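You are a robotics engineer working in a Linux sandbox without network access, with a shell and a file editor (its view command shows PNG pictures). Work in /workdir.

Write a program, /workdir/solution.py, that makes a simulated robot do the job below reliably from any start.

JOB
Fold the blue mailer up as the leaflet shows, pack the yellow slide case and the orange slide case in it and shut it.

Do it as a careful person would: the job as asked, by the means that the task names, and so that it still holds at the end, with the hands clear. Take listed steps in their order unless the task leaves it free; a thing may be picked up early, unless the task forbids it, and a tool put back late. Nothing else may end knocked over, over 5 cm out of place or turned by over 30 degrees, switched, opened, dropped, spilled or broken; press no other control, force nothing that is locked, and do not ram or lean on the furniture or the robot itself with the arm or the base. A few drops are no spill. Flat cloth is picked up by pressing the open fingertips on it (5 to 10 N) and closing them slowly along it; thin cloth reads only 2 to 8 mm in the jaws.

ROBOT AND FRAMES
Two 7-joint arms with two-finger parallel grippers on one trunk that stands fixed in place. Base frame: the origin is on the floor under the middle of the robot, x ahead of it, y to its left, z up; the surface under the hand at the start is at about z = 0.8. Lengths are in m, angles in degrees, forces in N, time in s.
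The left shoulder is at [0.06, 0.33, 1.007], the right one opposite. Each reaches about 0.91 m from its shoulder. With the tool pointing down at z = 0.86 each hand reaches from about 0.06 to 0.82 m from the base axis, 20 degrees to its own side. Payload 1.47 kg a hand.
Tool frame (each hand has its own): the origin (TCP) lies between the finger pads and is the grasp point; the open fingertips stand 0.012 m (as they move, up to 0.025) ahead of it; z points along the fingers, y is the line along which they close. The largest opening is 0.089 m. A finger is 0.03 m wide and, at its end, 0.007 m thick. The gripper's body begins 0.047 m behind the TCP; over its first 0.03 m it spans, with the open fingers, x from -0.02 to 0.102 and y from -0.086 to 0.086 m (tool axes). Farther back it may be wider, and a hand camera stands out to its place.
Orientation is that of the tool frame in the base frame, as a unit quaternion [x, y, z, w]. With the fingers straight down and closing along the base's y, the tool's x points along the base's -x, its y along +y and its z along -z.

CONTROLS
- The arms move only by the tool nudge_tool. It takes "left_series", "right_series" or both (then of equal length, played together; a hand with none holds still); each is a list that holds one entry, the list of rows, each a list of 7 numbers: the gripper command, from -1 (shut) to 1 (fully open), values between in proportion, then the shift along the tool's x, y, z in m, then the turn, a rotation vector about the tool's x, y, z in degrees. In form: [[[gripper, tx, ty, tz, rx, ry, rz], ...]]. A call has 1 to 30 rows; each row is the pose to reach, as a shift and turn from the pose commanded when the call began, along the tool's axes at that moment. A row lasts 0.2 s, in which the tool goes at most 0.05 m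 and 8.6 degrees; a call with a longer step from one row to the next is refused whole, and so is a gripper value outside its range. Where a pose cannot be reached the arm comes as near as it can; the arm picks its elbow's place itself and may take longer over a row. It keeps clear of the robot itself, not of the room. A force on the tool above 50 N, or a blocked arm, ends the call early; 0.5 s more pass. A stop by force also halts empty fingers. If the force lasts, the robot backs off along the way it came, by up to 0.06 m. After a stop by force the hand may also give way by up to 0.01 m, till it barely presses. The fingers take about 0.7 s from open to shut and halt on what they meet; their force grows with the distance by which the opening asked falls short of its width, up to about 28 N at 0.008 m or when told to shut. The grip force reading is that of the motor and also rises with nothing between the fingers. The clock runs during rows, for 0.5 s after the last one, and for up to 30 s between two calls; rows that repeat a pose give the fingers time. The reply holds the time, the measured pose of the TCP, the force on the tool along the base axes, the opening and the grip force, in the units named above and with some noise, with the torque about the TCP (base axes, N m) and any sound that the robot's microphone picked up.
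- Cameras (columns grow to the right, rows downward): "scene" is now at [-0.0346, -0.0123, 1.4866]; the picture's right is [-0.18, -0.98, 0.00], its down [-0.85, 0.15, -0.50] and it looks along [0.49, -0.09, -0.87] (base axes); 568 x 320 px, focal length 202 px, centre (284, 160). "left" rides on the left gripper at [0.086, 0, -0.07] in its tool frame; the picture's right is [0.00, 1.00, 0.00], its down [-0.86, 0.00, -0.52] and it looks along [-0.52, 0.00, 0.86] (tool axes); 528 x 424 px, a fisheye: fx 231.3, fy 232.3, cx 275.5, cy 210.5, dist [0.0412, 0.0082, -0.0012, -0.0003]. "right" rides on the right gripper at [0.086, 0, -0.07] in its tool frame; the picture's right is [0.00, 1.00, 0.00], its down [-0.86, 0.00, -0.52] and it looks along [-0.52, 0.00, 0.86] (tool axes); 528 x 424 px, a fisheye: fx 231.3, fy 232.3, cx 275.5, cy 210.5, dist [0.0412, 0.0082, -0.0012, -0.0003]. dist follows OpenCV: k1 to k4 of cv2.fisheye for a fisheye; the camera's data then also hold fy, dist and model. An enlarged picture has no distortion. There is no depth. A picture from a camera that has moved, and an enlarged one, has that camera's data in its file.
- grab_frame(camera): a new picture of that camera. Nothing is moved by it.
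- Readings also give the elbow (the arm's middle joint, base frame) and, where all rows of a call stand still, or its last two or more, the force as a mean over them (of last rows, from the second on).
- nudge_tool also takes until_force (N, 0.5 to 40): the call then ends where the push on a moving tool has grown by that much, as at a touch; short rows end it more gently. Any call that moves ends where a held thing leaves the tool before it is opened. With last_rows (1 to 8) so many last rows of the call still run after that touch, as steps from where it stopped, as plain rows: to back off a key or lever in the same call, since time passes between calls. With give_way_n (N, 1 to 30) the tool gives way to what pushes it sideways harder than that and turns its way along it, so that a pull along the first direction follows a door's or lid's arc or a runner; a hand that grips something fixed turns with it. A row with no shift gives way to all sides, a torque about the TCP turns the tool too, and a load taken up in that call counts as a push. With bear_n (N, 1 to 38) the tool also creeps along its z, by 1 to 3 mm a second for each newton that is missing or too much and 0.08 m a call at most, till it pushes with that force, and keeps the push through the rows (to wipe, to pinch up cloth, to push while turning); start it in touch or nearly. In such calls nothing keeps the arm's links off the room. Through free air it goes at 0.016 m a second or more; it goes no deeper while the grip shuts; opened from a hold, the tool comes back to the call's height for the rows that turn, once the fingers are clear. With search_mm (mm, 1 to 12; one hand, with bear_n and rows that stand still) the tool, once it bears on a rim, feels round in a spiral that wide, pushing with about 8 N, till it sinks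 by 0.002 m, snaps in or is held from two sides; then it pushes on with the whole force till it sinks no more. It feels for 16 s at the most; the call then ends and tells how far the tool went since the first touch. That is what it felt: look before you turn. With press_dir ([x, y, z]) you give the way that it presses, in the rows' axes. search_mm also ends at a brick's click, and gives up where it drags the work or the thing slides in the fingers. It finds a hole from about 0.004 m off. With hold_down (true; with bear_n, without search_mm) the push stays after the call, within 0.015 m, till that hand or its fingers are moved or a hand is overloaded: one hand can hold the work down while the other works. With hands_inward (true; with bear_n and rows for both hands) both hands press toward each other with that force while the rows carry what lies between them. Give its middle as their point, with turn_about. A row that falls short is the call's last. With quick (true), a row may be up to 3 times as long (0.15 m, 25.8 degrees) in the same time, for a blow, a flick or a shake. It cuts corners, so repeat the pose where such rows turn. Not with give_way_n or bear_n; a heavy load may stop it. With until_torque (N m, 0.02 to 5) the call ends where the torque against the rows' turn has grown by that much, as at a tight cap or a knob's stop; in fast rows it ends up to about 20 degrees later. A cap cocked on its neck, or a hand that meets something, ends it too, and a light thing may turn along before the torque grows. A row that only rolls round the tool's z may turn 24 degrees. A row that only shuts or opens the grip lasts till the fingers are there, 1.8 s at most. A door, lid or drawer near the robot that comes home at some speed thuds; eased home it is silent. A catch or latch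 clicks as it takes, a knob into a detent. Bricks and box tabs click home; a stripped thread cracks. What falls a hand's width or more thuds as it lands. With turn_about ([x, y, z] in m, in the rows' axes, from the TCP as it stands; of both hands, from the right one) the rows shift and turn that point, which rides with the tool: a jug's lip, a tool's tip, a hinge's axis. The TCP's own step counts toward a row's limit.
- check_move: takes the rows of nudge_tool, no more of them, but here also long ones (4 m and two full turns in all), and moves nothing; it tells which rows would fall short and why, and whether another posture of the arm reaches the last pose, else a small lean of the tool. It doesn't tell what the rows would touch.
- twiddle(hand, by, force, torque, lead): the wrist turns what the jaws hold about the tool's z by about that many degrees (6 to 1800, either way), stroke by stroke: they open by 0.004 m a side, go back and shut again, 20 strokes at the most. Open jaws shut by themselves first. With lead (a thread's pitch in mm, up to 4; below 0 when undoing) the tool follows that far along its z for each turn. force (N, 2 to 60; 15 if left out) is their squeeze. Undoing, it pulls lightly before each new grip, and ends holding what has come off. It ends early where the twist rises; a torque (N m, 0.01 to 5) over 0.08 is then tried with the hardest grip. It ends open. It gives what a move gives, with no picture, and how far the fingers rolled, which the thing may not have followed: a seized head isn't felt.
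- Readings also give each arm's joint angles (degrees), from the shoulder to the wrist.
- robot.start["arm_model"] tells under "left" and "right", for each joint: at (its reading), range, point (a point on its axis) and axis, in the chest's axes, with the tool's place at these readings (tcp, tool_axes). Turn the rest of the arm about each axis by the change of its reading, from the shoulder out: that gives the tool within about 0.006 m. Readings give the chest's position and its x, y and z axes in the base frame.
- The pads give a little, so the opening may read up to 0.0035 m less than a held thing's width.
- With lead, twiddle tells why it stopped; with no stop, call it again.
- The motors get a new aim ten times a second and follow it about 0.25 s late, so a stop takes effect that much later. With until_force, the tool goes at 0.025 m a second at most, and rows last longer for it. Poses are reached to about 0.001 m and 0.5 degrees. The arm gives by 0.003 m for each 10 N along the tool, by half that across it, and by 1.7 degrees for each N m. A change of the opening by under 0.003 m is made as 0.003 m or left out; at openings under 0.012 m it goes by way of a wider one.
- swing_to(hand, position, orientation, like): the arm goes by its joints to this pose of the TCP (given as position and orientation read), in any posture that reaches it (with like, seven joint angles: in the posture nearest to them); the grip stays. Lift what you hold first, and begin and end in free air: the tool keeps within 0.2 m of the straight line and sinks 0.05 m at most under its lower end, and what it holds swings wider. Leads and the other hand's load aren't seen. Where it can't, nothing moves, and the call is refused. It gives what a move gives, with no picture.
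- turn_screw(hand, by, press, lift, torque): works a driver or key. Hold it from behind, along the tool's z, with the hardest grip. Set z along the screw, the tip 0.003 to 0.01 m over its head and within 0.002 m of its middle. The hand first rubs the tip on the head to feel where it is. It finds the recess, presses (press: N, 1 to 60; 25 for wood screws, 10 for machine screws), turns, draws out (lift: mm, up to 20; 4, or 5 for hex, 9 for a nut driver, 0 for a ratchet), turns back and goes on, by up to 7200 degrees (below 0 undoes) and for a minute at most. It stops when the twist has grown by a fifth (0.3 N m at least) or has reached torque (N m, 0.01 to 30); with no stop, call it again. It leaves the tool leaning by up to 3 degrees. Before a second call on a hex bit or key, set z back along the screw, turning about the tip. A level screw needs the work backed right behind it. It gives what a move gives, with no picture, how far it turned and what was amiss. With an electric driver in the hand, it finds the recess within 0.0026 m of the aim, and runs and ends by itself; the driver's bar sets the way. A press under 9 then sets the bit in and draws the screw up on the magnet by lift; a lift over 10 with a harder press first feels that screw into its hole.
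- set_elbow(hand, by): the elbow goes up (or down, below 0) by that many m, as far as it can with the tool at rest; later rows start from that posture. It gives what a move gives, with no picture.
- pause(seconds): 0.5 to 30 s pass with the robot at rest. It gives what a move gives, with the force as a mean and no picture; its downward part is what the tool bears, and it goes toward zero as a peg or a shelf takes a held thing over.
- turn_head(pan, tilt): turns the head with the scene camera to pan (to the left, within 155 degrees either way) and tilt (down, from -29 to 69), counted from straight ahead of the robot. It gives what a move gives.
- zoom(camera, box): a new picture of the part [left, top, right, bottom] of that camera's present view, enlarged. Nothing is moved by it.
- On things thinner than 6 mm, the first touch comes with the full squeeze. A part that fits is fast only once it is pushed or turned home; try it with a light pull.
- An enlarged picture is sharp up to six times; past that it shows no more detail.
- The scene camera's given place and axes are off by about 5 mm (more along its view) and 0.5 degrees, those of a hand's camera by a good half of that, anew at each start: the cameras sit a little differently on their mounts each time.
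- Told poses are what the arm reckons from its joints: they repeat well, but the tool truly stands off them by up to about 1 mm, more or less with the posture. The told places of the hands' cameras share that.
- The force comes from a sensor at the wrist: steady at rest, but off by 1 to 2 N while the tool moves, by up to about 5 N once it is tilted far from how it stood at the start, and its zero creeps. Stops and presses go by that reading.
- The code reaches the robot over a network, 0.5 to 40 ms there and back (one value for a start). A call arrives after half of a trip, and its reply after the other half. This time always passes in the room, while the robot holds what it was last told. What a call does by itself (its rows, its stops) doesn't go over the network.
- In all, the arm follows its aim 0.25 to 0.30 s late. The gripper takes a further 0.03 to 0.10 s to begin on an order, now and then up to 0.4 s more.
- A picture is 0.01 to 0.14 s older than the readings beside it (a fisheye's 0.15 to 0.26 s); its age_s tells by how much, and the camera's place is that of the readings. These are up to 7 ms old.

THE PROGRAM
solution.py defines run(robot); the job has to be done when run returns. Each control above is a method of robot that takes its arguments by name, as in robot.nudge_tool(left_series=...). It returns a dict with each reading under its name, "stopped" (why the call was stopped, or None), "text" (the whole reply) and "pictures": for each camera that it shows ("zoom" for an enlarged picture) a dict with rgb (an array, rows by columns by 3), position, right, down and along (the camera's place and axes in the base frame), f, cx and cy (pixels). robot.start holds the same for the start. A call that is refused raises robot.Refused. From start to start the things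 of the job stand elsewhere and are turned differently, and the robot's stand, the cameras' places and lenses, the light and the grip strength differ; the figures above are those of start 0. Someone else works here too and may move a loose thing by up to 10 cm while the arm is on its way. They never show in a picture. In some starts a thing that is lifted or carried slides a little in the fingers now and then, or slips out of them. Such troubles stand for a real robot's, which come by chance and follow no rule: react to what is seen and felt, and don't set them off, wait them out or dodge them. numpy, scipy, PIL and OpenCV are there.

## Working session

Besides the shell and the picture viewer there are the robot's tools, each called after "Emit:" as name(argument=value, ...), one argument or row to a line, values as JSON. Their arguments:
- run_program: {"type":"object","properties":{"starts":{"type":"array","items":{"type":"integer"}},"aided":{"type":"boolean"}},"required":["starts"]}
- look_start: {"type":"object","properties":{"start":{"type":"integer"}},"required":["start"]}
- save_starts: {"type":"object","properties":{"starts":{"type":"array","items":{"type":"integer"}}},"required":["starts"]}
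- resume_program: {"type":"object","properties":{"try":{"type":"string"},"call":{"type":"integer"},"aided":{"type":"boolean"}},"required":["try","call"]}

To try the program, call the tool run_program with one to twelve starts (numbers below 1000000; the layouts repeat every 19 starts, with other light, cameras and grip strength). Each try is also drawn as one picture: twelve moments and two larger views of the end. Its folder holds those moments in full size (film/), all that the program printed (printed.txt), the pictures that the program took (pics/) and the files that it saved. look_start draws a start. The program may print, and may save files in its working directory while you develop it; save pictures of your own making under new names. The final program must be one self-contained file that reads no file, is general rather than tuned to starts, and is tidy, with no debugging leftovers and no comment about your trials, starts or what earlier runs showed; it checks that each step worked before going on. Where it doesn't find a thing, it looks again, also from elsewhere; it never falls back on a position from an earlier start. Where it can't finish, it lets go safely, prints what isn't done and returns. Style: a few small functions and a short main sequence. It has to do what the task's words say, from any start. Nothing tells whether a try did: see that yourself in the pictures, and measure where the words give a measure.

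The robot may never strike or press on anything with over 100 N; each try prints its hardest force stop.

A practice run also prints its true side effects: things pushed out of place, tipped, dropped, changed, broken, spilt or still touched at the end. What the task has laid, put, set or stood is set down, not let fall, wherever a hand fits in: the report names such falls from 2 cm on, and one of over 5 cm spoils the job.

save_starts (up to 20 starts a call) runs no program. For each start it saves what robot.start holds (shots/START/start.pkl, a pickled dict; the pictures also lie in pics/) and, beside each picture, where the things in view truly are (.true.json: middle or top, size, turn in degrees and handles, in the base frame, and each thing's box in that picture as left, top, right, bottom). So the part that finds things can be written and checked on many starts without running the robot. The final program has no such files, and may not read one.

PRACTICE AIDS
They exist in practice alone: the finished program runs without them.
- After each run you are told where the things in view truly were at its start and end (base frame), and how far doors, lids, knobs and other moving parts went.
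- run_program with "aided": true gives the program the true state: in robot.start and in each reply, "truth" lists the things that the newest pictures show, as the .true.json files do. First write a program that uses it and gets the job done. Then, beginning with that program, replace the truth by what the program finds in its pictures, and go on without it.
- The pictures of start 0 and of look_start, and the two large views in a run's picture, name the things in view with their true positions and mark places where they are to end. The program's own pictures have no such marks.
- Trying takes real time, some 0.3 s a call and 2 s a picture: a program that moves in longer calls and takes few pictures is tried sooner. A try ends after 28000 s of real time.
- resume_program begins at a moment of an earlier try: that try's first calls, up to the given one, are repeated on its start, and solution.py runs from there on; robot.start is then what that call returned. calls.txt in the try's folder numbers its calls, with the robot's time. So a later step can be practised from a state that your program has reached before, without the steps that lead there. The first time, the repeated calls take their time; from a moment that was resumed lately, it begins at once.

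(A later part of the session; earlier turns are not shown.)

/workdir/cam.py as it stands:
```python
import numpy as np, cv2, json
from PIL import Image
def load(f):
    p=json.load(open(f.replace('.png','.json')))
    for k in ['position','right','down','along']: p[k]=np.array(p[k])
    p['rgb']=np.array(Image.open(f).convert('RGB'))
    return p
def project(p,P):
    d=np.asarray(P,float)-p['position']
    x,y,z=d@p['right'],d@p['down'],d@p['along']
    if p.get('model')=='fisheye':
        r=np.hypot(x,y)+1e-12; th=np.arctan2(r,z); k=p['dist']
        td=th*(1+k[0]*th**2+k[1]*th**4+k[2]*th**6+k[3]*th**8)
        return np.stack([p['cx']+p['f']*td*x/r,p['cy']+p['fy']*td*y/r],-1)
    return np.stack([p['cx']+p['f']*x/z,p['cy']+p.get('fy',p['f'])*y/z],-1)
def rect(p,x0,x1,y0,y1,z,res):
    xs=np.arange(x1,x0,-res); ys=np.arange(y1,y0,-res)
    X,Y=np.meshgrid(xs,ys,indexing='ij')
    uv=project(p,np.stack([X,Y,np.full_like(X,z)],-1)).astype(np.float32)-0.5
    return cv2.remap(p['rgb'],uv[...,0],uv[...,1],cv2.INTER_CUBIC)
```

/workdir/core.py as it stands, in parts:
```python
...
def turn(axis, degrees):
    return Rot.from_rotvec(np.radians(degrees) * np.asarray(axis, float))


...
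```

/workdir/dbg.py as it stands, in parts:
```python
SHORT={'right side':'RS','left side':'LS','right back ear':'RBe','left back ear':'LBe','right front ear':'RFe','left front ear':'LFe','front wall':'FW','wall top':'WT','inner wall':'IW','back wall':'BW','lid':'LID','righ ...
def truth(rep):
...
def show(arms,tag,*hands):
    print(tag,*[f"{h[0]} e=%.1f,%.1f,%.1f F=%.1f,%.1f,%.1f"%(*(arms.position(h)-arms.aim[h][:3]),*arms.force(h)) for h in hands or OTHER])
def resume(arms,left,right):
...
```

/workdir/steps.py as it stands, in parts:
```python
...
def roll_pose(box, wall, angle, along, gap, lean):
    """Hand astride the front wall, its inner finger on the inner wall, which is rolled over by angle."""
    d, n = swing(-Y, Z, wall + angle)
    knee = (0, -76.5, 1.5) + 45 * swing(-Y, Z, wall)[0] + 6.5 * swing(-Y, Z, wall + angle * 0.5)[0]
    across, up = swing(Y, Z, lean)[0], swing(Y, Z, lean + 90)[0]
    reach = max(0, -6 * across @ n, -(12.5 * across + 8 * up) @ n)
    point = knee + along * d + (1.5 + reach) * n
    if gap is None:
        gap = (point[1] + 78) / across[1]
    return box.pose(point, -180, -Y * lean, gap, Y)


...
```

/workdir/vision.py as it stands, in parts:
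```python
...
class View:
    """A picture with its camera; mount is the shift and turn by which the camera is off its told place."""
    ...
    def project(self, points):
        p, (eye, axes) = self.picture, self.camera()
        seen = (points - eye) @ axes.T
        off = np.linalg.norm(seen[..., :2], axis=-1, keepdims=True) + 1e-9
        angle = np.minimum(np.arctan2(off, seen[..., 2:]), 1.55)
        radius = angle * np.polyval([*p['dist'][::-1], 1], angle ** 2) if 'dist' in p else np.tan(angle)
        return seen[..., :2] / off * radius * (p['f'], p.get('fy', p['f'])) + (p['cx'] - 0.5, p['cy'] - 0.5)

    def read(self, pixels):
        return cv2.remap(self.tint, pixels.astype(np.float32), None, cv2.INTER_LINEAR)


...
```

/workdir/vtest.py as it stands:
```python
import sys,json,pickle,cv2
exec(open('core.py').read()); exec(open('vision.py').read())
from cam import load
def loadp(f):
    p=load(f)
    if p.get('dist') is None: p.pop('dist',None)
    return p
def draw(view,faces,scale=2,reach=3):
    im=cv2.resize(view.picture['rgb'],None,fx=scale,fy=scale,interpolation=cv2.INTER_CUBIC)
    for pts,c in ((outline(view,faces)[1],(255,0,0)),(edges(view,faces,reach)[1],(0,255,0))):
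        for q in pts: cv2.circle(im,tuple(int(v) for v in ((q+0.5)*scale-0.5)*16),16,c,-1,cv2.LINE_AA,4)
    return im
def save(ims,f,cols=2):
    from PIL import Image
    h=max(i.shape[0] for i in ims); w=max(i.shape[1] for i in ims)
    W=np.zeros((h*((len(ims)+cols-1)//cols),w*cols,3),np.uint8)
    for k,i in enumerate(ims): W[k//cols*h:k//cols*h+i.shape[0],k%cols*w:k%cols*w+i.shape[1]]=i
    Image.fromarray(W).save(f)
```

View /workdir/pics/a.png

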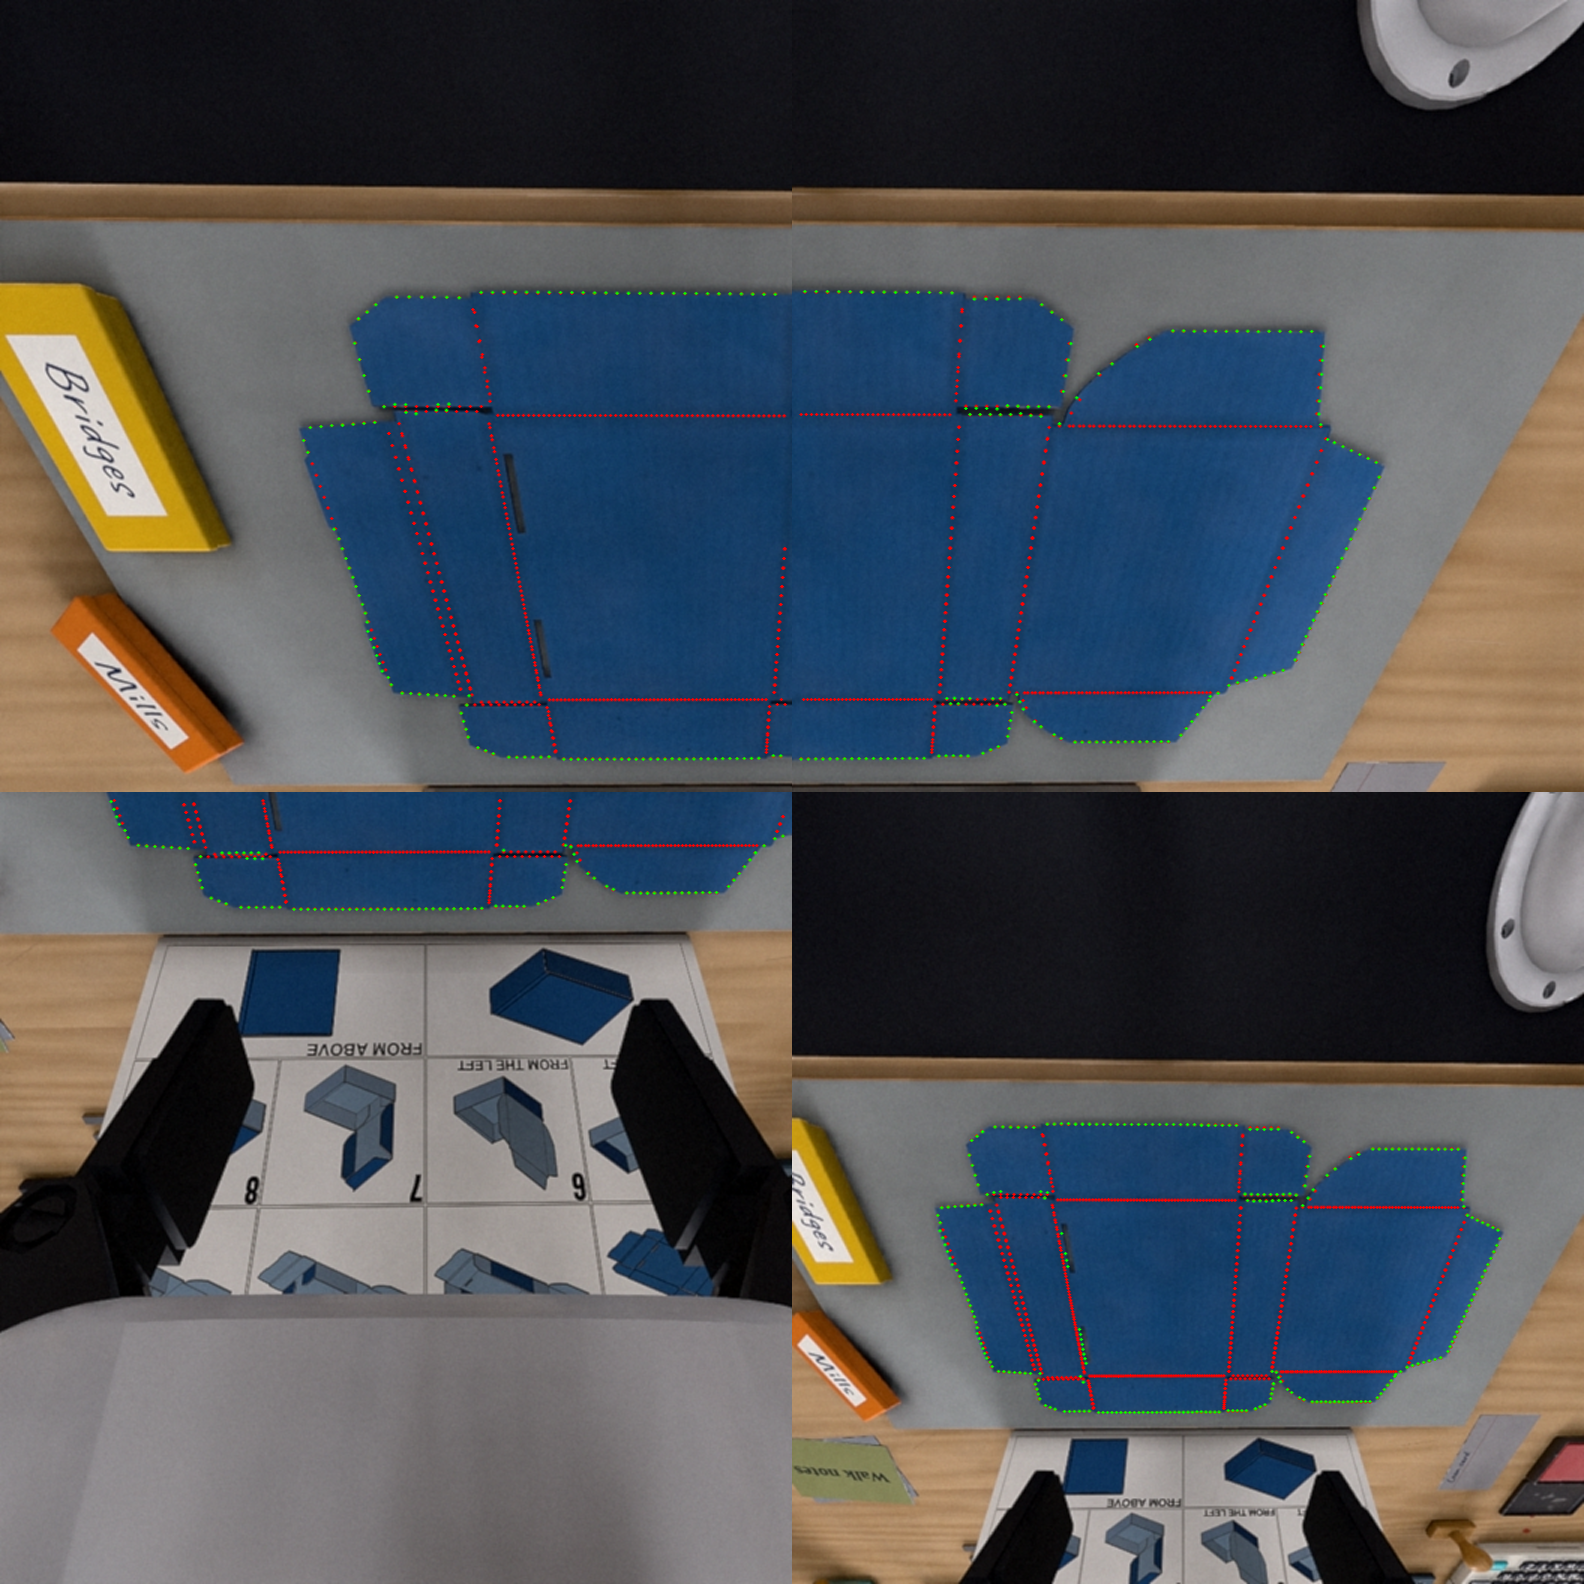

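```bash
cd /workdir && python - <<'E'
exec(open('/workdir/vtest.py').read())
for s in range(19):
    out=[]
    for cam in ('right','left'):
        p=loadp(f'shots/{s}/pics/000_{cam}.png'); t=json.load(open(f'shots/{s}/pics/000_{cam}.true.json')); t=t['things'] if isinstance(t,dict) else t
        T={a['name']:a for a in t}; v=View(p,'blue',np.zeros(6))
        def col(P):
            q=v.project(np.array(P)).round().astype(int); q=np.clip(q,0,(527,423)); return np.median(p['rgb'][q[:,1],q[:,0]],0)
        if cam=='right':
            for n in ('yellow','orange'):
                c=T[n+' slide case']; C=1000*np.array(c['centre'])+9*Z
                r,g,b=col([C+turn(Z,c['yaw']).apply((x,y,0)) for x in (-46,-45,45,46) for y in (-12,0,12)])
                out.append(f"{n[0]} {r:3.0f},{g:3.0f},{b:3.0f} rg{(r-g)/(r+g+20):.2f} gb{(g-b)/(g+b+20):.2f}")
            r,g,b=col([(C[0]+x,C[1]-110-y,800) for x in (-60,-30,0) for y in (0,20)])
            out.append(f"w {r:3.0f},{g:3.0f},{b:3.0f} rg{(r-g)/(r+g+20):.2f} gb{(g-b)/(g+b+20):.2f}")
        else:
            C=1000*np.array(T['blue mailer']['centre'])
            r,g,b=col([C+(x,y,0) for x in (-30,30) for y in (-30,30)]); out.append(f"B{(b-r)/(b+r+20):.2f}")
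            r,g,b=col([C+(x,y,0) for x in (-100,100) for y in (-160,290)]); out.append(f"G{(b-r)/(b+r+20):.2f}")
    print(s,' | '.join(out))
E
```

```text
0 y 201,156, 32 rg0.12 gb0.59 | o 187, 95, 23 rg0.30 gb0.52 | w 165,132, 97 rg0.10 gb0.14 | B0.53 | G0.01
1 y 236,190, 46 rg0.11 gb0.56 | o 246,136, 64 rg0.27 gb0.32 | w 212,176,136 rg0.09 gb0.12 | B0.53 | G0.03
2 y 247,187, 64 rg0.13 gb0.45 | o 245,126, 51 rg0.30 gb0.38 | w 218,167,114 rg0.13 gb0.17 | B0.59 | G-0.04
3 y 222,179, 33 rg0.10 gb0.63 | o 222,123, 54 rg0.27 gb0.35 | w 176,144,106 rg0.09 gb0.14 | B0.59 | G0.05
4 y 236,178, 68 rg0.13 gb0.42 | o 232,137, 86 rg0.24 gb0.21 | w 233,180,127 rg0.12 gb0.16 | B0.50 | G-0.05
5 y 214,166, 75 rg0.12 gb0.35 | o 212,122, 74 rg0.26 gb0.23 | w 188,149,108 rg0.11 gb0.15 | B0.45 | G0.06
6 y 226,185, 51 rg0.10 gb0.52 | o 238,144, 88 rg0.23 gb0.22 | w 205,173,137 rg0.08 gb0.11 | B0.55 | G0.03
7 y 212,170, 36 rg0.10 gb0.59 | o 211,116, 45 rg0.28 gb0.39 | w 167,136, 97 rg0.10 gb0.15 | B0.53 | G-0.02
8 y 219,166, 26 rg0.13 gb0.66 | o 230,126, 63 rg0.28 gb0.30 | w 188,146,106 rg0.12 gb0.15 | B0.53 | G-0.02
9 y 224,173, 36 rg0.12 gb0.60 | o 215,112, 30 rg0.30 gb0.51 | w 166,134, 94 rg0.10 gb0.16 | B0.50 | G-0.02
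10 y 253,203, 75 rg0.11 gb0.43 | o 231,138, 84 rg0.24 gb0.22 | w 228,186,146 rg0.10 gb0.11 | B0.49 | G0.03
11 y 240,200, 68 rg0.08 gb0.46 | o 250,150, 88 rg0.24 gb0.24 | w 225,194,152 rg0.07 gb0.11 | B0.47 | G0.03
12 y 220,162, 21 rg0.14 gb0.69 | o 232,122, 50 rg0.29 gb0.37 | w 183,141, 90 rg0.12 gb0.21 | B0.50 | G-0.06
13 y 252,202, 54 rg0.10 gb0.54 | o 252,148, 80 rg0.25 gb0.27 | w 240,194,132 rg0.10 gb0.18 | B0.60 | G-0.07
14 y 249,201, 96 rg0.10 gb0.33 | o 251,152,101 rg0.23 gb0.19 | w 230,188,136 rg0.10 gb0.15 | B0.36 | G-0.05
15 y 255,228, 97 rg0.05 gb0.38 | o 253,160, 96 rg0.22 gb0.23 | w 220,189,154 rg0.07 gb0.10 | B0.53 | G0.07
16 y 229,176, 32 rg0.13 gb0.63 | o 238,128, 58 rg0.28 gb0.34 | w 202,160,116 rg0.11 gb0.15 | B0.54 | G-0.01
17 y 214,166, 44 rg0.12 gb0.53 | o 220,117, 42 rg0.29 gb0.42 | w 173,138, 91 rg0.11 gb0.19 | B0.60 | G-0.00
18 y 221,174, 15 rg0.11 gb0.76 | o 238,145, 85 rg0.23 gb0.24 | w 200,169,124 rg0.08 gb0.14 | B0.50 | G-0.03
```

```bash
cd /workdir && python - <<'E'
exec(open('/workdir/vtest.py').read())
for s in range(19):
    T={}
    for cam in ('scene','right','left'):
        t=json.load(open(f'shots/{s}/pics/000_{cam}.true.json')); t=t['things'] if isinstance(t,dict) else t
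        T.update({a['name']:a for a in t})
    B=1000*np.array(T['blue mailer']['centre'])
    def poly(c): return np.array([1000*np.array(c['centre'])+turn(Z,c['yaw']).apply((x,y,0)) for x,y in ((-52,-27.5),(52,-27.5),(52,27.5),(-52,27.5))])[:,:2].astype(np.float32)
    def clear(a,b):
        P=[1000*np.array(a['centre'])+turn(Z,a['yaw']).apply((x,y,0)) for x in (-15,0,15) for y in (-27.5,27.5)]
        return min(-cv2.pointPolygonTest(poly(b),(float(p[0]),float(p[1])),True) for p in P)
    y,o=T['yellow slide case'],T['orange slide case']
    iw=min(-cv2.pointPolygonTest(poly(c),(float(B[0]+x),float(B[1]-172)),True) for c in (y,o) for x in (-15,0,15))
    L=1000*np.array(T['mailer leaflet']['centre'])-B
    print(s,B[:2],'Y',(1000*np.array(y['centre'])-B).round(),y['yaw'],y['tilt'],'O',(1000*np.array(o['centre'])-B).round(),o['yaw'],o['tilt'],'clear %.0f %.0f iw %.0f'%(clear(y,o),clear(o,y),iw),L[:2].round())
E
```

```text
0 [330.  18.] Y [ -68. -258.    8.] 0.0 0 O [  66. -317.    7.] 24.0 18 clear 66 58 iw 59 [250.  27.]
1 [317. 115.] Y [ -82. -262.    8.] -84.0 0 O [  67. -248.    8.] -15.0 0 clear 64 98 iw 37 [263.  30.]Traceback (most recent call last):
  File "<stdin>", line 14, in <module>
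KeyError: 'mailer leaflet'
```

```bash
cd /workdir && python - <<'E'
exec(open('/workdir/vtest.py').read())
for s in range(19):
    T={}
    for cam in ('scene','right','left'):
        t=json.load(open(f'shots/{s}/pics/000_{cam}.true.json')); t=t['things'] if isinstance(t,dict) else t
        T.update({a['name']:a for a in t})
    B=1000*np.array(T['blue mailer']['centre'])
    def poly(c): return np.array([1000*np.array(c['centre'])+turn(Z,c['yaw']).apply((x,y,0)) for x,y in ((-52,-27.5),(52,-27.5),(52,27.5),(-52,27.5))])[:,:2].astype(np.float32)
    def clear(a,b):
        P=[1000*np.array(a['centre'])+turn(Z,a['yaw']).apply((x,y,0)) for x in (-15,0,15) for y in (-27.5,27.5)]
        return min(-cv2.pointPolygonTest(poly(b),(float(p[0]),float(p[1])),True) for p in P)
    y,o=T['yellow slide case'],T['orange slide case']
    iw=min(-cv2.pointPolygonTest(poly(c),(float(B[0]+x),float(B[1]-172)),True) for c in (y,o) for x in (-15,0,15))
    L=1000*np.array(T['mailer leaflet']['centre'])-B if 'mailer leaflet' in T else np.zeros(3)
    print(s,B[:2],'Y',(1000*np.array(y['centre'])-B).round(),y['yaw'],y['tilt'],'O',(1000*np.array(o['centre'])-B).round(),o['yaw'],o['tilt'],'clear %.0f %.0f iw %.0f'%(clear(y,o),clear(o,y),iw),L[:2].round())
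E
```

```text
0 [330.  18.] Y [ -68. -258.    8.] 0.0 0 O [  66. -317.    7.] 24.0 18 clear 66 58 iw 59 [250.  27.]
1 [317. 115.] Y [ -82. -262.    8.] -84.0 0 O [  67. -248.    8.] -15.0 0 clear 64 98 iw 37 [263.  30.]
2 [473. 166.] Y [ -52. -276.    8.] -92.0 0 O [  64. -322.    6.] 51.0 13 clear 61 59 iw 54 [0. 0.]
3 [369.  98.] Y [ -66. -259.    8.] 0.0 0 O [  64. -287.    8.] 145.0 0 clear 57 52 iw 60 [0. 0.]
4 [380. 168.] Y [ -68. -258.    8.] 0.0 0 O [  51. -307.    8.] -63.0 0 clear 57 41 iw 59 [250.  27.]
5 [320.  51.] Y [ -70. -258.    8.] 0.0 0 O [  57. -262.    8.] -22.0 0 clear 56 51 iw 45 [260.  44.]
6 [380. 218.] Y [ -91. -241.    8.] -89.0 0 O [  46. -269.    8.] 2.0 0 clear 57 94 iw 52 [250.  27.]
7 [330.  68.] Y [ -80. -265.    8.] -95.0 0 O [  36. -306.    8.] -99.0 0 clear 65 63 iw 55 [250.  27.]
8 [380. 118.] Y [ -47. -210.    8.] -1.0 0 O [  66. -290.    8.] -172.0 0 clear 54 50 iw 11 [0. 0.]
9 [380. 168.] Y [ -67. -290.    8.] 83.0 0 O [  56. -320.    6.] -19.0 18 clear 44 78 iw 72 [250.  27.]
10 [372. 156.] Y [ -45. -276.    8.] 78.0 0 O [  72. -257.    8.] 1.0 0 clear 35 64 iw 56 [0. 0.]
11 [326. 126.] Y [ -68. -259.    8.] 0.0 0 O [  61. -299.    8.] -47.0 0 clear 59 51 iw 60 [0. 0.]
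12 [380. 168.] Y [ -68. -258.    8.] 0.0 0 O [  62. -292.    8.] -166.0 0 clear 58 57 iw 59 [0. 0.]
13 [430.  68.] Y [ -68. -258.    8.] 0.0 0 O [  29. -268.    8.] -95.0 0 clear 53 16 iw 42 [0. 0.]
14 [320.  41.] Y [ -69. -278.    8.] 68.0 0 O [  71. -258.    8.] 1.0 0 clear 57 80 iw 60 [260.  54.]
15 [330. 118.] Y [ -55. -250.    8.] 164.0 0 O [  68. -258.    8.] 0.0 0 clear 49 51 iw 59 [265.  28.]
16 [372. 158.] Y [ -72. -258.    8.] -1.0 0 O [  64. -259.    8.] -1.0 0 clear 69 69 iw 59 [258.  37.]
17 [319. 107.] Y [ -70. -258.    8.] 0.0 0 O [  33. -310.    8.] 96.0 0 clear 57 25 iw 59 [261.  38.]
18 [480. 168.] Y [ -55. -324.    4.] -180.0 25 O [  62. -241.    8.] 58.0 0 clear 57 67 iw 49 [0. 0.]
```

```bash
cd /workdir && mkdir -p old && cp core.py steps.py dbg.py vision.py old/ && cat > core.py <<'E'
"""Folds the blue mailer, packs the two slide cases in it and shuts it. Lengths in mm, angles in degrees.

The mailer's frame has its origin under the middle of the base, y toward the lid and x away from the robot.
A hand's pose is the array (x, y, z of the TCP, yaw, lean vector, finger gap).
"""
import re

import cv2
import numpy as np
from scipy.optimize import least_squares
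from scipy.spatial.transform import Rotation as Rot

X, Y, Z = np.eye(3)
OTHER = {'left': 'right', 'right': 'left'}
SIDE = {'left': 1, 'right': -1}
TRAVEL_HEIGHT = 135


class Unfinished(Exception):
    pass


# ---------------------------------------------------------------- arms

def turn(axis, degrees):
    return Rot.from_rotvec(np.radians(degrees) * np.asarray(axis, float))


def wrap(degrees, period=360):
    return (degrees + period / 2) % period - period / 2


def swing(flat, up, angle):
    """A panel's direction and its outer normal at a fold angle."""
    c, s = np.cos(np.radians(angle)), np.sin(np.radians(angle))
    return flat * c + up * s, flat * s - up * c


def attitude(yaw, lean):
    """Fingers down, turned by yaw, with the wrist leant toward the vector lean."""
    return turn(np.cross(Z, lean), 1) * turn(Z, yaw) * turn(Y, 180)


def tip_length(gap):
    return np.sqrt(55.0 ** 2 - (gap / 2 - 8) ** 2) - 29.4


def pose(point, yaw, lean, gap, pad=None):
    """Hand pose with the fingertips' middle at point, or the inner face of the finger on the side pad."""
    hand = attitude(yaw, lean)
    tcp = point - tip_length(gap) * hand.apply(Z)
    if pad is not None:
        tcp = tcp - gap / 2 * np.sign(hand.apply(Y) @ pad) * hand.apply(Y)
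    return np.r_[tcp, yaw, lean, gap]


def shifted(hand_pose, by):
    return hand_pose + np.r_[by, np.zeros(5)]


class Arms:
    """Keeps the poses that the hands were last told, and turns waypoints into rows."""

    def __init__(self, robot):
        self.robot, self.reply, self.clicks = robot, robot.start, 0
        self.mount = {camera: np.zeros(6) for camera in ('left', 'right', 'scene')}
        self.zero = {hand: np.zeros(3) for hand in OTHER}
        self.aim = {hand: np.r_[np.zeros(7), self.gap(hand)] for hand in OTHER}
        self.aim = {hand: self.measured(hand) for hand in OTHER}

    def position(self, hand):
        return 1000 * np.array(self.reply[hand + '_position'])

    def gap(self, hand):
        return 1000 * self.reply[hand + '_finger_gap']

    def force(self, hand):
        return self.reply[hand + '_force'] - self.zero[hand]

    def measured(self, hand):
        reached, aim = Rot.from_quat(self.reply[hand + '_orientation']), self.aim[hand]
        up = -reached.apply(Z)
        lean = np.r_[up[:2], 0] * np.degrees(1 / np.sinc(np.arccos(min(up[2], 1)) / np.pi))
        yaw = -(attitude(0, lean).inv() * reached).as_rotvec(degrees=True)[2]
        return np.r_[self.position(hand), aim[3] + wrap(yaw - aim[3]), lean, aim[7]]

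    def rows(self, hand, poses):
        start = self.aim[hand]
        back = attitude(start[3], start[4:7]).inv()
        return [np.r_[np.clip(p[7] / 44.5 - 1, -1, 1), back.apply(p[:3] - start[:3]) / 1000,
                      (back * attitude(p[3], p[4:7])).as_rotvec(degrees=True)].tolist() for p in poses]

    def plan(self, ways, step):
        """Equally many poses for each hand, at most step apart, through the waypoints."""
        now, path = self.aim, {hand: [] for hand in ways}
        for i in range(max(map(len, ways.values()))):
            goal = {hand: way[min(i, len(way) - 1)] for hand, way in ways.items()}
            size = max(max(np.linalg.norm(c[:3]) / step, (abs(c[3]) + np.linalg.norm(c[4:7])) / 8.4)
                       for c in (goal[hand] - now[hand] for hand in ways))
            for hand in ways:
                path[hand] += list(np.linspace(now[hand], goal[hand], int(size) + 2)[1:])
            now = goal
        return path

    def move(self, ways, step=40, rest=0, **options):
        """Leads the hands through their waypoints, and tells whether nothing stopped them."""
        path = {hand: poses + poses[-1:] * rest for hand, poses in self.plan(ways, step).items()}
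        while any(path.values()):
            part = {hand: poses[:30] for hand, poses in path.items()}
            self.reply = self.robot.nudge_tool(**{h + '_series': [self.rows(h, p)] for h, p in part.items()}, **options)
            self.clicks += ' '.join(re.findall('heard:.*', self.reply['text'])).count('click')
            stop = self.reply['stopped']
            row = int((re.findall(r'row (\d+)', stop) or [1])[0]) if stop else 30
            self.aim.update({hand: poses[:row][-1] for hand, poses in part.items()})
            path = {hand: poses[row:] or poses[-1:] * bool(stop) for hand, poses in path.items()}
            if stop:  # A stop makes both hands' measured poses their aims, so a holding hand must press anew.
                idle = {hand: [self.aim[hand]] for hand in OTHER if hand not in path}
                self.aim = {hand: self.measured(hand) for hand in OTHER}
                if 'left the tool' not in stop:
                    return False
                path = self.plan({**idle, **path}, step)
        return True

    def shift(self, hand, by, step=3, **options):
        return self.move({hand: [shifted(self.aim[hand], by)]}, step, **options)

    def press(self, hand, force):
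        """Bears down with the force, and keeps the push straight."""
        for share in (0.5, 0.8, 1, 1, 1):
            excess = self.force(hand) - share * force * Z
            if np.linalg.norm(excess) > 3:
                self.shift(hand, excess * (0.4, 0.3, 0.42))
        if self.force(hand)[2] < force / 2:
            raise Unfinished('the holding hand does not bear on the mailer')

    def settle(self, hand, limit):
        """Makes up for the arm's give, with no more force than limit."""
        goal = self.aim[hand][:3]
        for _ in range(5):
            short = goal - self.position(hand)
            if np.linalg.norm(short) < 1.2 or np.linalg.norm(self.force(hand)) > limit:
                break
            self.shift(hand, short * min(1, 3.5 / np.linalg.norm(short)))
E
cat > vision.py <<'E'
# ---------------------------------------------------------------- shapes

def mirrored(half):
    return half + [(-x, y) for x, y in half[::-1]]


# Panels of the blank: parent, direction away from the crease, distance of the crease, outline.
PANELS = {
    'base': (None, X, 0, mirrored([(76.5, -76.5), (76.5, 76.5)])),
    'front wall': ('base', -Y, 76.5, mirrored([(78, -121.5), (78, -76.5)])),
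    'wall top': ('front wall', -Y, 121.5, mirrored([(74, -128), (74, -121.5)])),
    'inner wall': ('wall top', -Y, 128, mirrored([(71, -172), (74, -128)])),
    'back wall': ('base', Y, 76.5, mirrored([(76.5, 76.5), (76.5, 122)])),
    'lid': ('back wall', Y, 122, mirrored([(72, 122), (72, 264.5)])),
    'tuck': ('lid', Y, 264.5, mirrored([(67, 264.5), (55, 301)]))}
ENDS = {'near': -1, 'far': 1}
PANELS.update({
    f'{end} {part}': (parent, flat, crease, [(sign * x, y) for x, y in corners[::sign]])
    for end, sign in ENDS.items() for part, parent, flat, crease, corners in (
        ('side', 'base', sign * X, 76.5, [(76.5, -74), (121.5, -74), (121.5, 74), (76.5, 74)]),
        ('back ear', end + ' side', Y, 74, [(80, 74), (120, 74), (120, 105), (110, 125.5), (80, 125.5)]),
        ('front ear', end + ' side', -Y, 73.5, [(80, -132), (110, -132), (120, -113), (120, -73.5), (80, -73.5)]),
        ('wing', 'lid', sign * X, 72, [(72, 129), (88, 138), (101, 152), (108.5, 168), (108.5, 243), (72, 257)]))})
CASE = np.array([104, 55, 18])


def mailer_faces(place, angles):
    """Both faces of every panel, each anticlockwise seen from outside; place is x, y, z, yaw."""
    frames, faces = {None: (turn(Z, place[3]).as_matrix(), place[:3] + 1.5 * Z)}, []
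    for name, (parent, flat, crease, corners) in PANELS.items():
        axes, origin = frames[parent]
        fold = cv2.Rodrigues(np.radians(angles.get(name, 0)) * np.array([flat[1], -flat[0], 0]))[0]
        axes, origin = frames[name] = axes @ fold, origin + axes @ (flat - fold @ flat) * crease
        middle = origin + np.array(corners) @ axes.T[:2]
        faces += [middle + 1.5 * axes[:, 2], middle[::-1] - 1.5 * axes[:, 2]]
    return faces


def case_faces(case):
    """The faces of a slide case, given as x, y, z, yaw and the x and y of its lean."""
    top = np.array([(1, 1, 1), (-1, 1, 1), (-1, -1, 1), (1, -1, 1)]) / 2
    cube = [np.roll(face, axis, 1) for face in (top, top[::-1] - Z) for axis in range(3)]
    return list(attitude(case[3], np.r_[case[4:], 0]).apply(np.vstack(cube) * CASE).reshape(6, 4, 3) + case[:3])


class Box:
    """What is known of the mailer: its place and the angles of its creases."""

    def __init__(self):
        self.place, self.angles = np.array([400, 0, 815.0, 0]), dict.fromkeys(list(PANELS)[1:], 0.0)

    def way(self, vector):
        return turn(Z, self.place[3]).apply(vector)

    def at(self, points):
        return self.place[:3] + self.way(points)

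    def local(self, points):
        return turn(Z, -self.place[3]).apply(points - self.place[:3])

    def pose(self, point, yaw, lean=0 * Z, gap=0, pad=None):
        return pose(self.at(point), yaw + self.place[3], self.way(lean), gap, None if pad is None else self.way(pad))


# ---------------------------------------------------------------- sight

def tint(rgb, colour):
    """How strongly each pixel has the colour, whatever its brightness; from 0.25 on it counts."""
    r, g, b = cv2.split(cv2.GaussianBlur(rgb.astype(np.float32), (0, 0), 0.7))
    red, green, blue = (r - g) / (r + g + 20), (g - b) / (g + b + 20), (b - r) / (b + r + 20)
    yellow = 2 * green - 3 * red - 10 * np.maximum(0, 0.06 - red)
    return np.clip({'blue': blue, 'orange': 3 * red - 0.3, 'yellow': yellow}[colour], 0, 1)


class View:
    """One colour of a picture; mount is the shift and turn by which the camera is off its told place."""

    def __init__(self, picture, colour, mount):
        self.picture, self.tint, self.mount = picture, tint(picture['rgb'], colour), mount

    def camera(self):
        axes = np.array([self.picture[key] for key in ('right', 'down', 'along')])
        eye = 1000 * self.picture['position'] + self.mount[:3] @ axes
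        return eye, cv2.Rodrigues(np.radians(self.mount[3:]))[0] @ axes

    def project(self, points):
        lens, (eye, axes) = self.picture, self.camera()
        seen = (points - eye) @ axes.T
        off = np.linalg.norm(seen[..., :2], axis=-1, keepdims=True) + 1e-9
        angle = np.minimum(np.arctan2(off, seen[..., 2:]), 1.55)
        radius = angle * np.polyval([*lens['dist'][::-1], 1], angle ** 2) if 'dist' in lens else np.tan(angle)
        return seen[..., :2] / off * radius * (lens['f'], lens.get('fy', lens['f'])) + (lens['cx'], lens['cy']) - 0.5

    def read(self, pixels):
        return cv2.remap(self.tint, pixels.astype(np.float32), None, cv2.INTER_LINEAR)


def look(arms, colour, cameras=OTHER):
    return [View(arms.robot.grab_frame(camera=c)['pictures'][c], colour, arms.mount[c]) for c in cameras]


def hidden(points, eye, faces):
    """Which of the points lie behind one of the faces."""
    covered, rays = np.zeros(len(points), bool), points - eye
    for face, normal in faces:
        share = (face[0] - eye) @ normal / (rays @ normal - 1e-9)
        inward = np.cross(normal, np.roll(face, -1, 0) - face)
        within = (eye + share[:, None] * rays) @ inward.T > (face * inward).sum(1)
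        covered |= within.all(1) & (share > 0) & (share < 0.995)
    return covered


def outline(view, faces):
    """Points along the visible edges: their blends of the corners, their pixels, and the way into their faces."""
    corners, eye = np.vstack(faces), view.camera()[0]
    unit, blends, facing, first = np.eye(len(corners)), [np.zeros((0, 2, len(corners)))], [], 0
    for face in faces:
        normal = np.cross(face[1] - face[0], face[2] - face[1])
        if normal @ (eye - face[0]) > 0:
            facing.append((face, normal))
            for a, b in zip(first + np.arange(len(face)), first + np.roll(np.arange(len(face)), -1)):
                shares = np.linspace(0, 1, int(np.linalg.norm(corners[b] - corners[a]) / 5) + 1)[1:-1]
                blends.append(unit[a] + (shares[:, None] + (0, 0.01))[..., None] * (unit[b] - unit[a]))
        first += len(face)
    blends = np.concatenate(blends)
    pixels, ahead = view.project(blends @ corners).transpose(1, 0, 2)
    inward = (ahead - pixels)[:, ::-1] * (1, -1)
    inward /= np.linalg.norm(inward, axis=1, keepdims=True) + 1e-9
    shown = ~hidden(blends[:, 0] @ corners, eye, facing) & ((pixels > 5) & (pixels + 5 < view.tint.shape[::-1])).all(1)
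    return blends[shown, 0], pixels[shown], inward[shown]


def edges(view, faces, reach):
    """The outline, moved to where the colour begins within reach pixels of it."""
    blends, pixels, inward = outline(view, faces)
    if not len(pixels):
        return blends, pixels, inward
    steps = np.arange(-reach, reach + 0.1, 0.5)
    inner, outer = (view.read(pixels[:, None] + (steps[:, None] + off) * inward[:, None]) for off in (1.5, -1.5))
    rise = np.maximum(inner - outer, 0) * (inner > 0.25)
    best = steps[np.argmax(rise * (1 - 0.4 * abs(steps) / reach), axis=1)]
    near = rise ** 4 * (abs(steps - best[:, None]) <= 1.5) + 1e-12
    found = (near.max(1) > 0.12 ** 4) & (abs(best) < reach)
    return blends[found], (pixels + (near @ steps / near.sum(1))[:, None] * inward)[found], inward[found]


def agreement(views, faces):
    """How many points of the outline lie on an edge of the colour."""
    return sum(len(edges(view, faces, 2)[0]) for view in views)


def fit(views, shape, guess, spread, reaches=(10, 6, 4, 3)):
    """The values, within about spread of guess, at which the faces shape(values) match the views."""
    def misses(change):
        corners = np.vstack(shape(guess + change * spread))
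        return np.concatenate([((view.project(blends @ corners) - pixels) * inward).sum(1)
                               for view, (blends, pixels, inward) in zip(views, found)] + [change])
    change = np.zeros(len(guess))
    for reach in reaches:
        faces = shape(guess + change * spread)
        found = [edges(view, faces, reach) for view in views]
        change = least_squares(misses, change, loss='cauchy', f_scale=reach / 5, max_nfev=6).x
    return guess + change * spread


def search(views, faces, height, yaws):
    """Scans the table for the footprint of the faces; gives x, y, z, yaw and the share that has the colour."""
    table = np.stack(np.mgrid[100:850:4, -700:800:4, height:height + 1:2], -1)[:, :, 0]
    plan = (np.max([view.read(view.project(table)) for view in views], 0) > 0.25).astype(np.float32)
    half, best = int(abs(np.vstack(faces)).max() / 3) + 5, (-np.inf,)
    for yaw in yaws:
        stamp = np.zeros((2 * half + 1,) * 2, np.float32)
        for face in faces:
            cv2.fillConvexPoly(stamp, np.rint(turn(Z, yaw).apply(face)[:, 1::-1] / 4 + half).astype(np.int32), 1)
        score = cv2.filter2D(plan, -1, (2 * stamp - cv2.dilate(stamp, np.ones((7, 7)))) / stamp.sum())
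        best = max(best, (score.max(), *table.reshape(-1, 3)[score.argmax()], yaw))
    return np.array(best[1:], float), best[0]


def survey(arms, box, *creases):
    """Measures the mailer's place and its angles; those of the named creases may be far from what is thought."""
    def shape(values):
        return mailer_faces(values[:4], dict(zip(box.angles, values[4:])))

    def refined(values, slide, reaches):
        return fit(views, shape, values, np.r_[slide, slide, 0, slide / 4, np.full(len(box.angles), 2)], reaches)
    views = look(arms, 'blue')
    values = refined(np.r_[box.place, list(box.angles.values())], 8, (14, 8, 4))
    if agreement(views, shape(values)) < ENOUGH_EDGE_POINTS:
        views += look(arms, 'blue', ['scene'])
        values[:4] = search(views, mailer_faces(np.zeros(4), box.angles), box.place[2], range(-30, 31, 3))[0]
        values = refined(values, 15, (20, 14, 8, 4))
    for index in (4 + list(box.angles).index(name) for name in creases):
        trials = [np.r_[values[:index], angle, values[index + 1:]] for angle in range(-20, 121, 3)]
        values = max([values] + trials, key=lambda trial: agreement(views, shape(trial)))
    values = refined(values, 3, (4, 3))
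    if agreement(views, shape(values)) < ENOUGH_EDGE_POINTS:
        raise Unfinished('the mailer is not to be seen')
    box.place, box.angles = values[:4], dict(zip(box.angles, values[4:]))
E
sed -i 's/^TRAVEL_HEIGHT = 135/TRAVEL_HEIGHT = 135\nENOUGH_EDGE_POINTS = 70/' core.py
python - <<'E'
exec(open('/workdir/vtest.py').read())
import time
for s in range(19):
    st=pickle.load(open(f'shots/{s}/start.pkl','rb')); T={}
    for cam in ('scene','right','left'):
        t=json.load(open(f'shots/{s}/pics/000_{cam}.true.json')); t=t['things'] if isinstance(t,dict) else t
        T.update({a['name']:a for a in t})
    t0=time.time()
    V=[View(p,'blue',np.zeros(6)) for p in st['pictures'].values()]
    pl,sc=search(V,mailer_faces(np.zeros(4),{}),815,range(-30,31,3))
    v=fit(V[2:],lambda v:mailer_faces(v,{}),pl,np.array([10,10,10,3.]))
    o=f"{s} {sc:.2f} {(v-np.r_[1000*np.array(T['blue mailer']['centre'][:2]),815,T['blue mailer']['yaw']]).round(1)} n{agreement(V[2:],mailer_faces(v,{}))}"
    for c in ('yellow','orange'):
        V=[View(st['pictures']['right'],c,np.zeros(6))]; tr=T[c+' slide case']
        pl,sc=search(V,case_faces(np.zeros(6)),828,range(0,180,6))
        v=fit(V,case_faces,np.r_[pl[:2],824,pl[3],0,0],np.array([10,10,2,8,5,5.]),(6,4,3))
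        o+=f" | {sc:.2f} {(v[:3]-1000*np.array(tr['centre'])).round()} {wrap(v[3]-tr['yaw'],180):.0f} t{np.hypot(*v[4:]):.0f}/{tr['tilt']} n{agreement(V,case_faces(v))}"
    print(o,f'{time.time()-t0:.1f}s')
E
```

```text
0 0.97 [-4.8  0.6 -2.5 -0. ] n323 | 0.58 [-1. -3. -2.] -0 t1/0 n81 | 0.57 [ 0. -5. -8.] -0 t15/18 n56 0.6s
1 0.98 [-3.1  4.9 -4.1  0.4] n330 | 0.29 [21.  5. -0.] -7 t0/0 n3 | 0.49 [-3.  4.  1.] -0 t3/0 n81 0.5s
2 0.95 [ 5.2  1.8 -3.2  0.5] n291 | 0.68 [310. 214.   0.] -65 t2/0 n48 | 0.62 [136. 839.   2.] 16 t18/13 n29 0.5s
3 0.96 [ 2.   4.4 -5.5  0.4] n314 | 0.58 [ 1. -1. -3.] 0 t1/0 n57 | 0.51 [ 3. -3. -9.] -1 t12/0 n91 0.5s
4 0.98 [ 0.1  4.6  0.4 -0. ] n328 | 0.68 [431. 246.   0.] 23 t1/0 n49 | 0.66 [ 250. -150.    0.] 66 t28/0 n55 0.5s
5 0.96 [-0.7  0.9 -1.8 -0.1] n313 | 0.43 [-5.  0. -1.] -0 t5/0 n78 | 0.51 [-5. -0.  0.] -0 t8/0 n90 0.5s
6 0.97 [ 1.3 -3.3 -6.9  0.1] n301 | 0.51 [ -1.   2. -10.] -0 t4/0 n57 | 0.69 [140. 823.  -0.] 88 t2/0 n43 0.5s
7 0.95 [-3.6  0.8  0.6 -0. ] n332 | 0.57 [-1. -5. -2.] 1 t2/0 n57 | 0.55 [164. 834.   0.] -47 t73/0 n27 0.5s
8 0.96 [ 3.2 -0.8  2.9  0.1] n316 | 0.63 [-1.  4. -4.] -0 t13/0 n81 | 0.55 [-1.  1. -1.] -1 t2/0 n70 0.5s
9 0.96 [ 1.6 -0.3 -2.6  0.1] n320 | 0.56 [-5.  1.  1.] -1 t2/0 n79 | 0.54 [-5.  1.  1.] -0 t7/18 n86 0.5s
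10 0.96 [ 1.   2.4 -2.1 -0.1] n317 | 0.53 [ 7. -3. -4.] -0 t3/0 n80 | 0.47 [ 12.  -2. -11.] -0 t1/0 n71 0.5s
11 0.96 [ 2.9  3.2 -6.1  0.3] n312 | 0.54 [ 1. -0. -8.] -0 t1/0 n81 | 0.48 [  3.  -3. -15.] 0 t9/0 n90 0.5s
12 0.96 [ 3.6 -0.6 -4.2  0.2] n320 | 0.69 [ 2.  1. -1.] 0 t11/0 n72 | 0.71 [129. 797.  -0.] 68 t4/0 n33 0.5s
13 0.92 [-0.5 -1.6 -3.6  0.2] n317 | 0.64 [375. 240.   0.] -1 t30/0 n42 | 0.67 [177. 814.  -0.] 6 t40/0 n68 0.5s
14 0.98 [ 1.4 -3.9 -6.5 -0.2] n210 | 0.39 [-1. -0.  1.] 0 t3/0 n58 | 0.47 [ 2.  1. -7.] -1 t8/0 n91 0.5s
15 0.95 [-8.   4.9  7.   0.1] n245 | 0.33 [-4.  3. -7.] 0 t6/0 n48 | 0.49 [ -3.   2. -10.] 0 t2/0 n58 0.5s
16 0.96 [-0.2  1.4 -5.5  0.5] n319 | 0.56 [-2.  1. -6.] 0 t1/0 n58 | 0.52 [  1.  -0. -10.] 1 t11/0 n71 0.5s
17 0.97 [-3.9  2.  -0.7 -0.8] n272 | 0.57 [  1.   1. -11.] -1 t2/0 n57 | 0.54 [ 1.  1. -5.] 0 t7/0 n88 0.5s
18 0.97 [ 2.1 -0.2 -9.7  0.3] n310 | 0.68 [318. 246.  14.] 23 t7/25 n35 | 0.76 [129. 769.   1.] 24 t9/0 n48 0.5s
```

```bash
cd /workdir && python - <<'E'
exec(open('/workdir/vtest.py').read())
ims=[]
for s in (1,4,13,15):
    st=pickle.load(open(f'shots/{s}/start.pkl','rb')); p=st['pictures']['right']
    ims.append(cv2.resize(p['rgb'],None,fx=.7,fy=.7))
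    t=np.dstack([tint(p['rgb'],'orange'),tint(p['rgb'],'yellow'),tint(p['rgb'],'blue')])
    ims.append(cv2.resize((np.clip(t*2,0,1)*(0.4+0.6*(t>0.25))*255).astype(np.uint8),None,fx=.7,fy=.7))
save(ims,'pics/a.png',4)
E
```

```text
(no output)
```

View /workdir/pics/a.png

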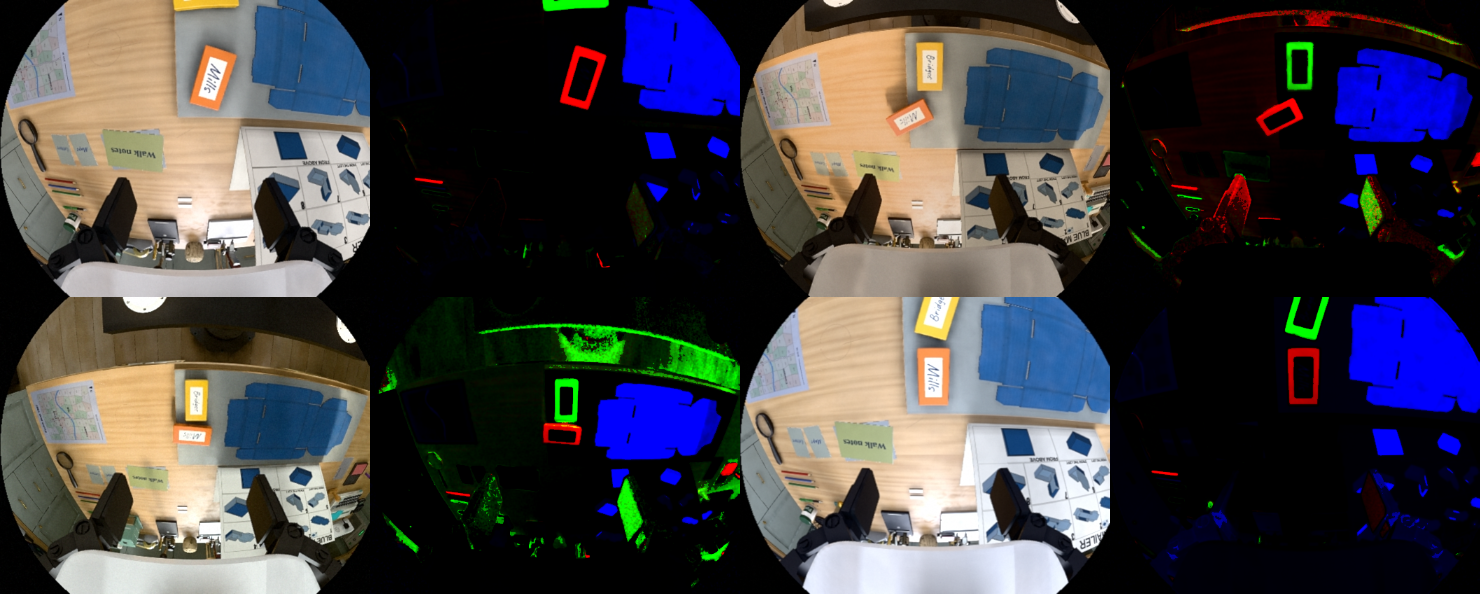

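```bash
cd /workdir && python - <<'E'
s=open('vision.py').read()
a=s.index("    red, green, blue ="); b=s.index("class View")
s=s[:a]+'''    if colour == 'blue':
        return np.maximum(0, (b - r) / (b + r + 20))
    red, green, bright = (r - g) / (r + g + 20), (g - b) / (g + b + 20), np.clip(r / 50 - 1, 0, 1)
    if colour == 'yellow':
        return np.clip(2 * green - 3 * red - 10 * np.maximum(0, 0.06 - red), 0, 1) * bright
    wood = min(0.13, np.median(np.r_[red[(red > 0.04) & (r > 100)], 0.1]))
    return np.clip(3 * (red - wood) + 0.05 - 5 * np.maximum(0, 0.5 * red - green), 0, 1) * bright


'''+s[b:]
s=s.replace("plan = (np.max([view.read(view.project(table)) for view in views], 0) > 0.25).astype(np.float32)","plan = np.float32(binary_fill_holes(np.max([view.read(view.project(table)) for view in views], 0) > 0.25))")
open('vision.py','w').write(s)
E
sed -i 's/^from scipy.optimize/from scipy.ndimage import binary_fill_holes\nfrom scipy.optimize/' core.py
cat > t2.py <<'E'
exec(open('/workdir/vtest.py').read())
for s in range(19):
    st=pickle.load(open(f'shots/{s}/start.pkl','rb')); T={}
    for cam in ('scene','right','left'):
        t=json.load(open(f'shots/{s}/pics/000_{cam}.true.json')); t=t['things'] if isinstance(t,dict) else t
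        T.update({a['name']:a for a in t})
    o=f'{s}'
    for c in ('yellow','orange'):
      for cams in (['right'],['scene']):
        V=[View(st['pictures'][k],c,np.zeros(6)) for k in cams]; tr=T[c+' slide case']
        pl,sc=search(V,case_faces(np.zeros(6)),828,range(0,180,6))
        o+=f" | {sc:.2f} {np.linalg.norm(pl[:2]-1000*np.array(tr['centre'][:2])):3.0f} {wrap(pl[3]-tr['yaw'],180):3.0f}"
    print(o)
E
python t2.py
```

```text
0 | 0.93   4   0 | 0.92   7   0 | 0.91   5   0 | 0.50  11   0
1 | 0.29  21 -18 | 0.90   4   0 | 0.91   5   3 | 0.88   6   3
2 | 0.97   2   2 | 0.65 832   2 | 0.84   3  -9 | 0.65 874  39
3 | 0.93   3   0 | 0.92  10   0 | 0.90   4  -1 | 0.89  12  -1
4 | 0.89   2   0 | 0.71 410  84 | 0.90   3   3 | 0.46  16 -15
5 | 0.88   6   0 | 0.90   9   0 | 0.90   5  -2 | 0.88   4  -2
6 | 0.90   5  -1 | 0.94   1  -1 | 0.90   4   4 | 0.90   2   4
7 | 0.91   4  -1 | 0.90   6   5 | 0.92   3  -3 | 0.82   3  -9
8 | 0.97   4   1 | 0.93   1   1 | 0.94   2  -2 | 0.90   4  -2
9 | 0.93   5   1 | 0.83   2   7 | 0.88   4  -5 | 0.86   6  -5
10 | 0.92   6   0 | 0.41   7   0 | 0.91   9  -1 | 0.88   4  -1
11 | 0.90   4   0 | 0.89  14   0 | 0.92   3  -1 | 0.95  15  -1
12 | 0.99   4   0 | 0.93   8   0 | 0.93   2  -2 | 0.88   6  -2
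13 | 0.92   3   0 | 0.92  17   0 | 0.88   3   5 | 0.87 804   5
14 | 0.84   3   4 | 0.47   9   4 | 0.92   3  -1 | 0.90   9  -1
15 | 0.33   1   4 | 0.86   9   4 | 0.90   6   0 | 0.91  12   0
16 | 0.92   0   1 | 0.89   4   1 | 0.93   1   1 | 0.85   5   1
17 | 0.91   3   0 | 0.91   3   0 | 0.92   3   0 | 0.89   1  -6
18 | 0.88   4   0 | 0.83   4   0 | 0.90   2   2 | 0.43   7   2
```

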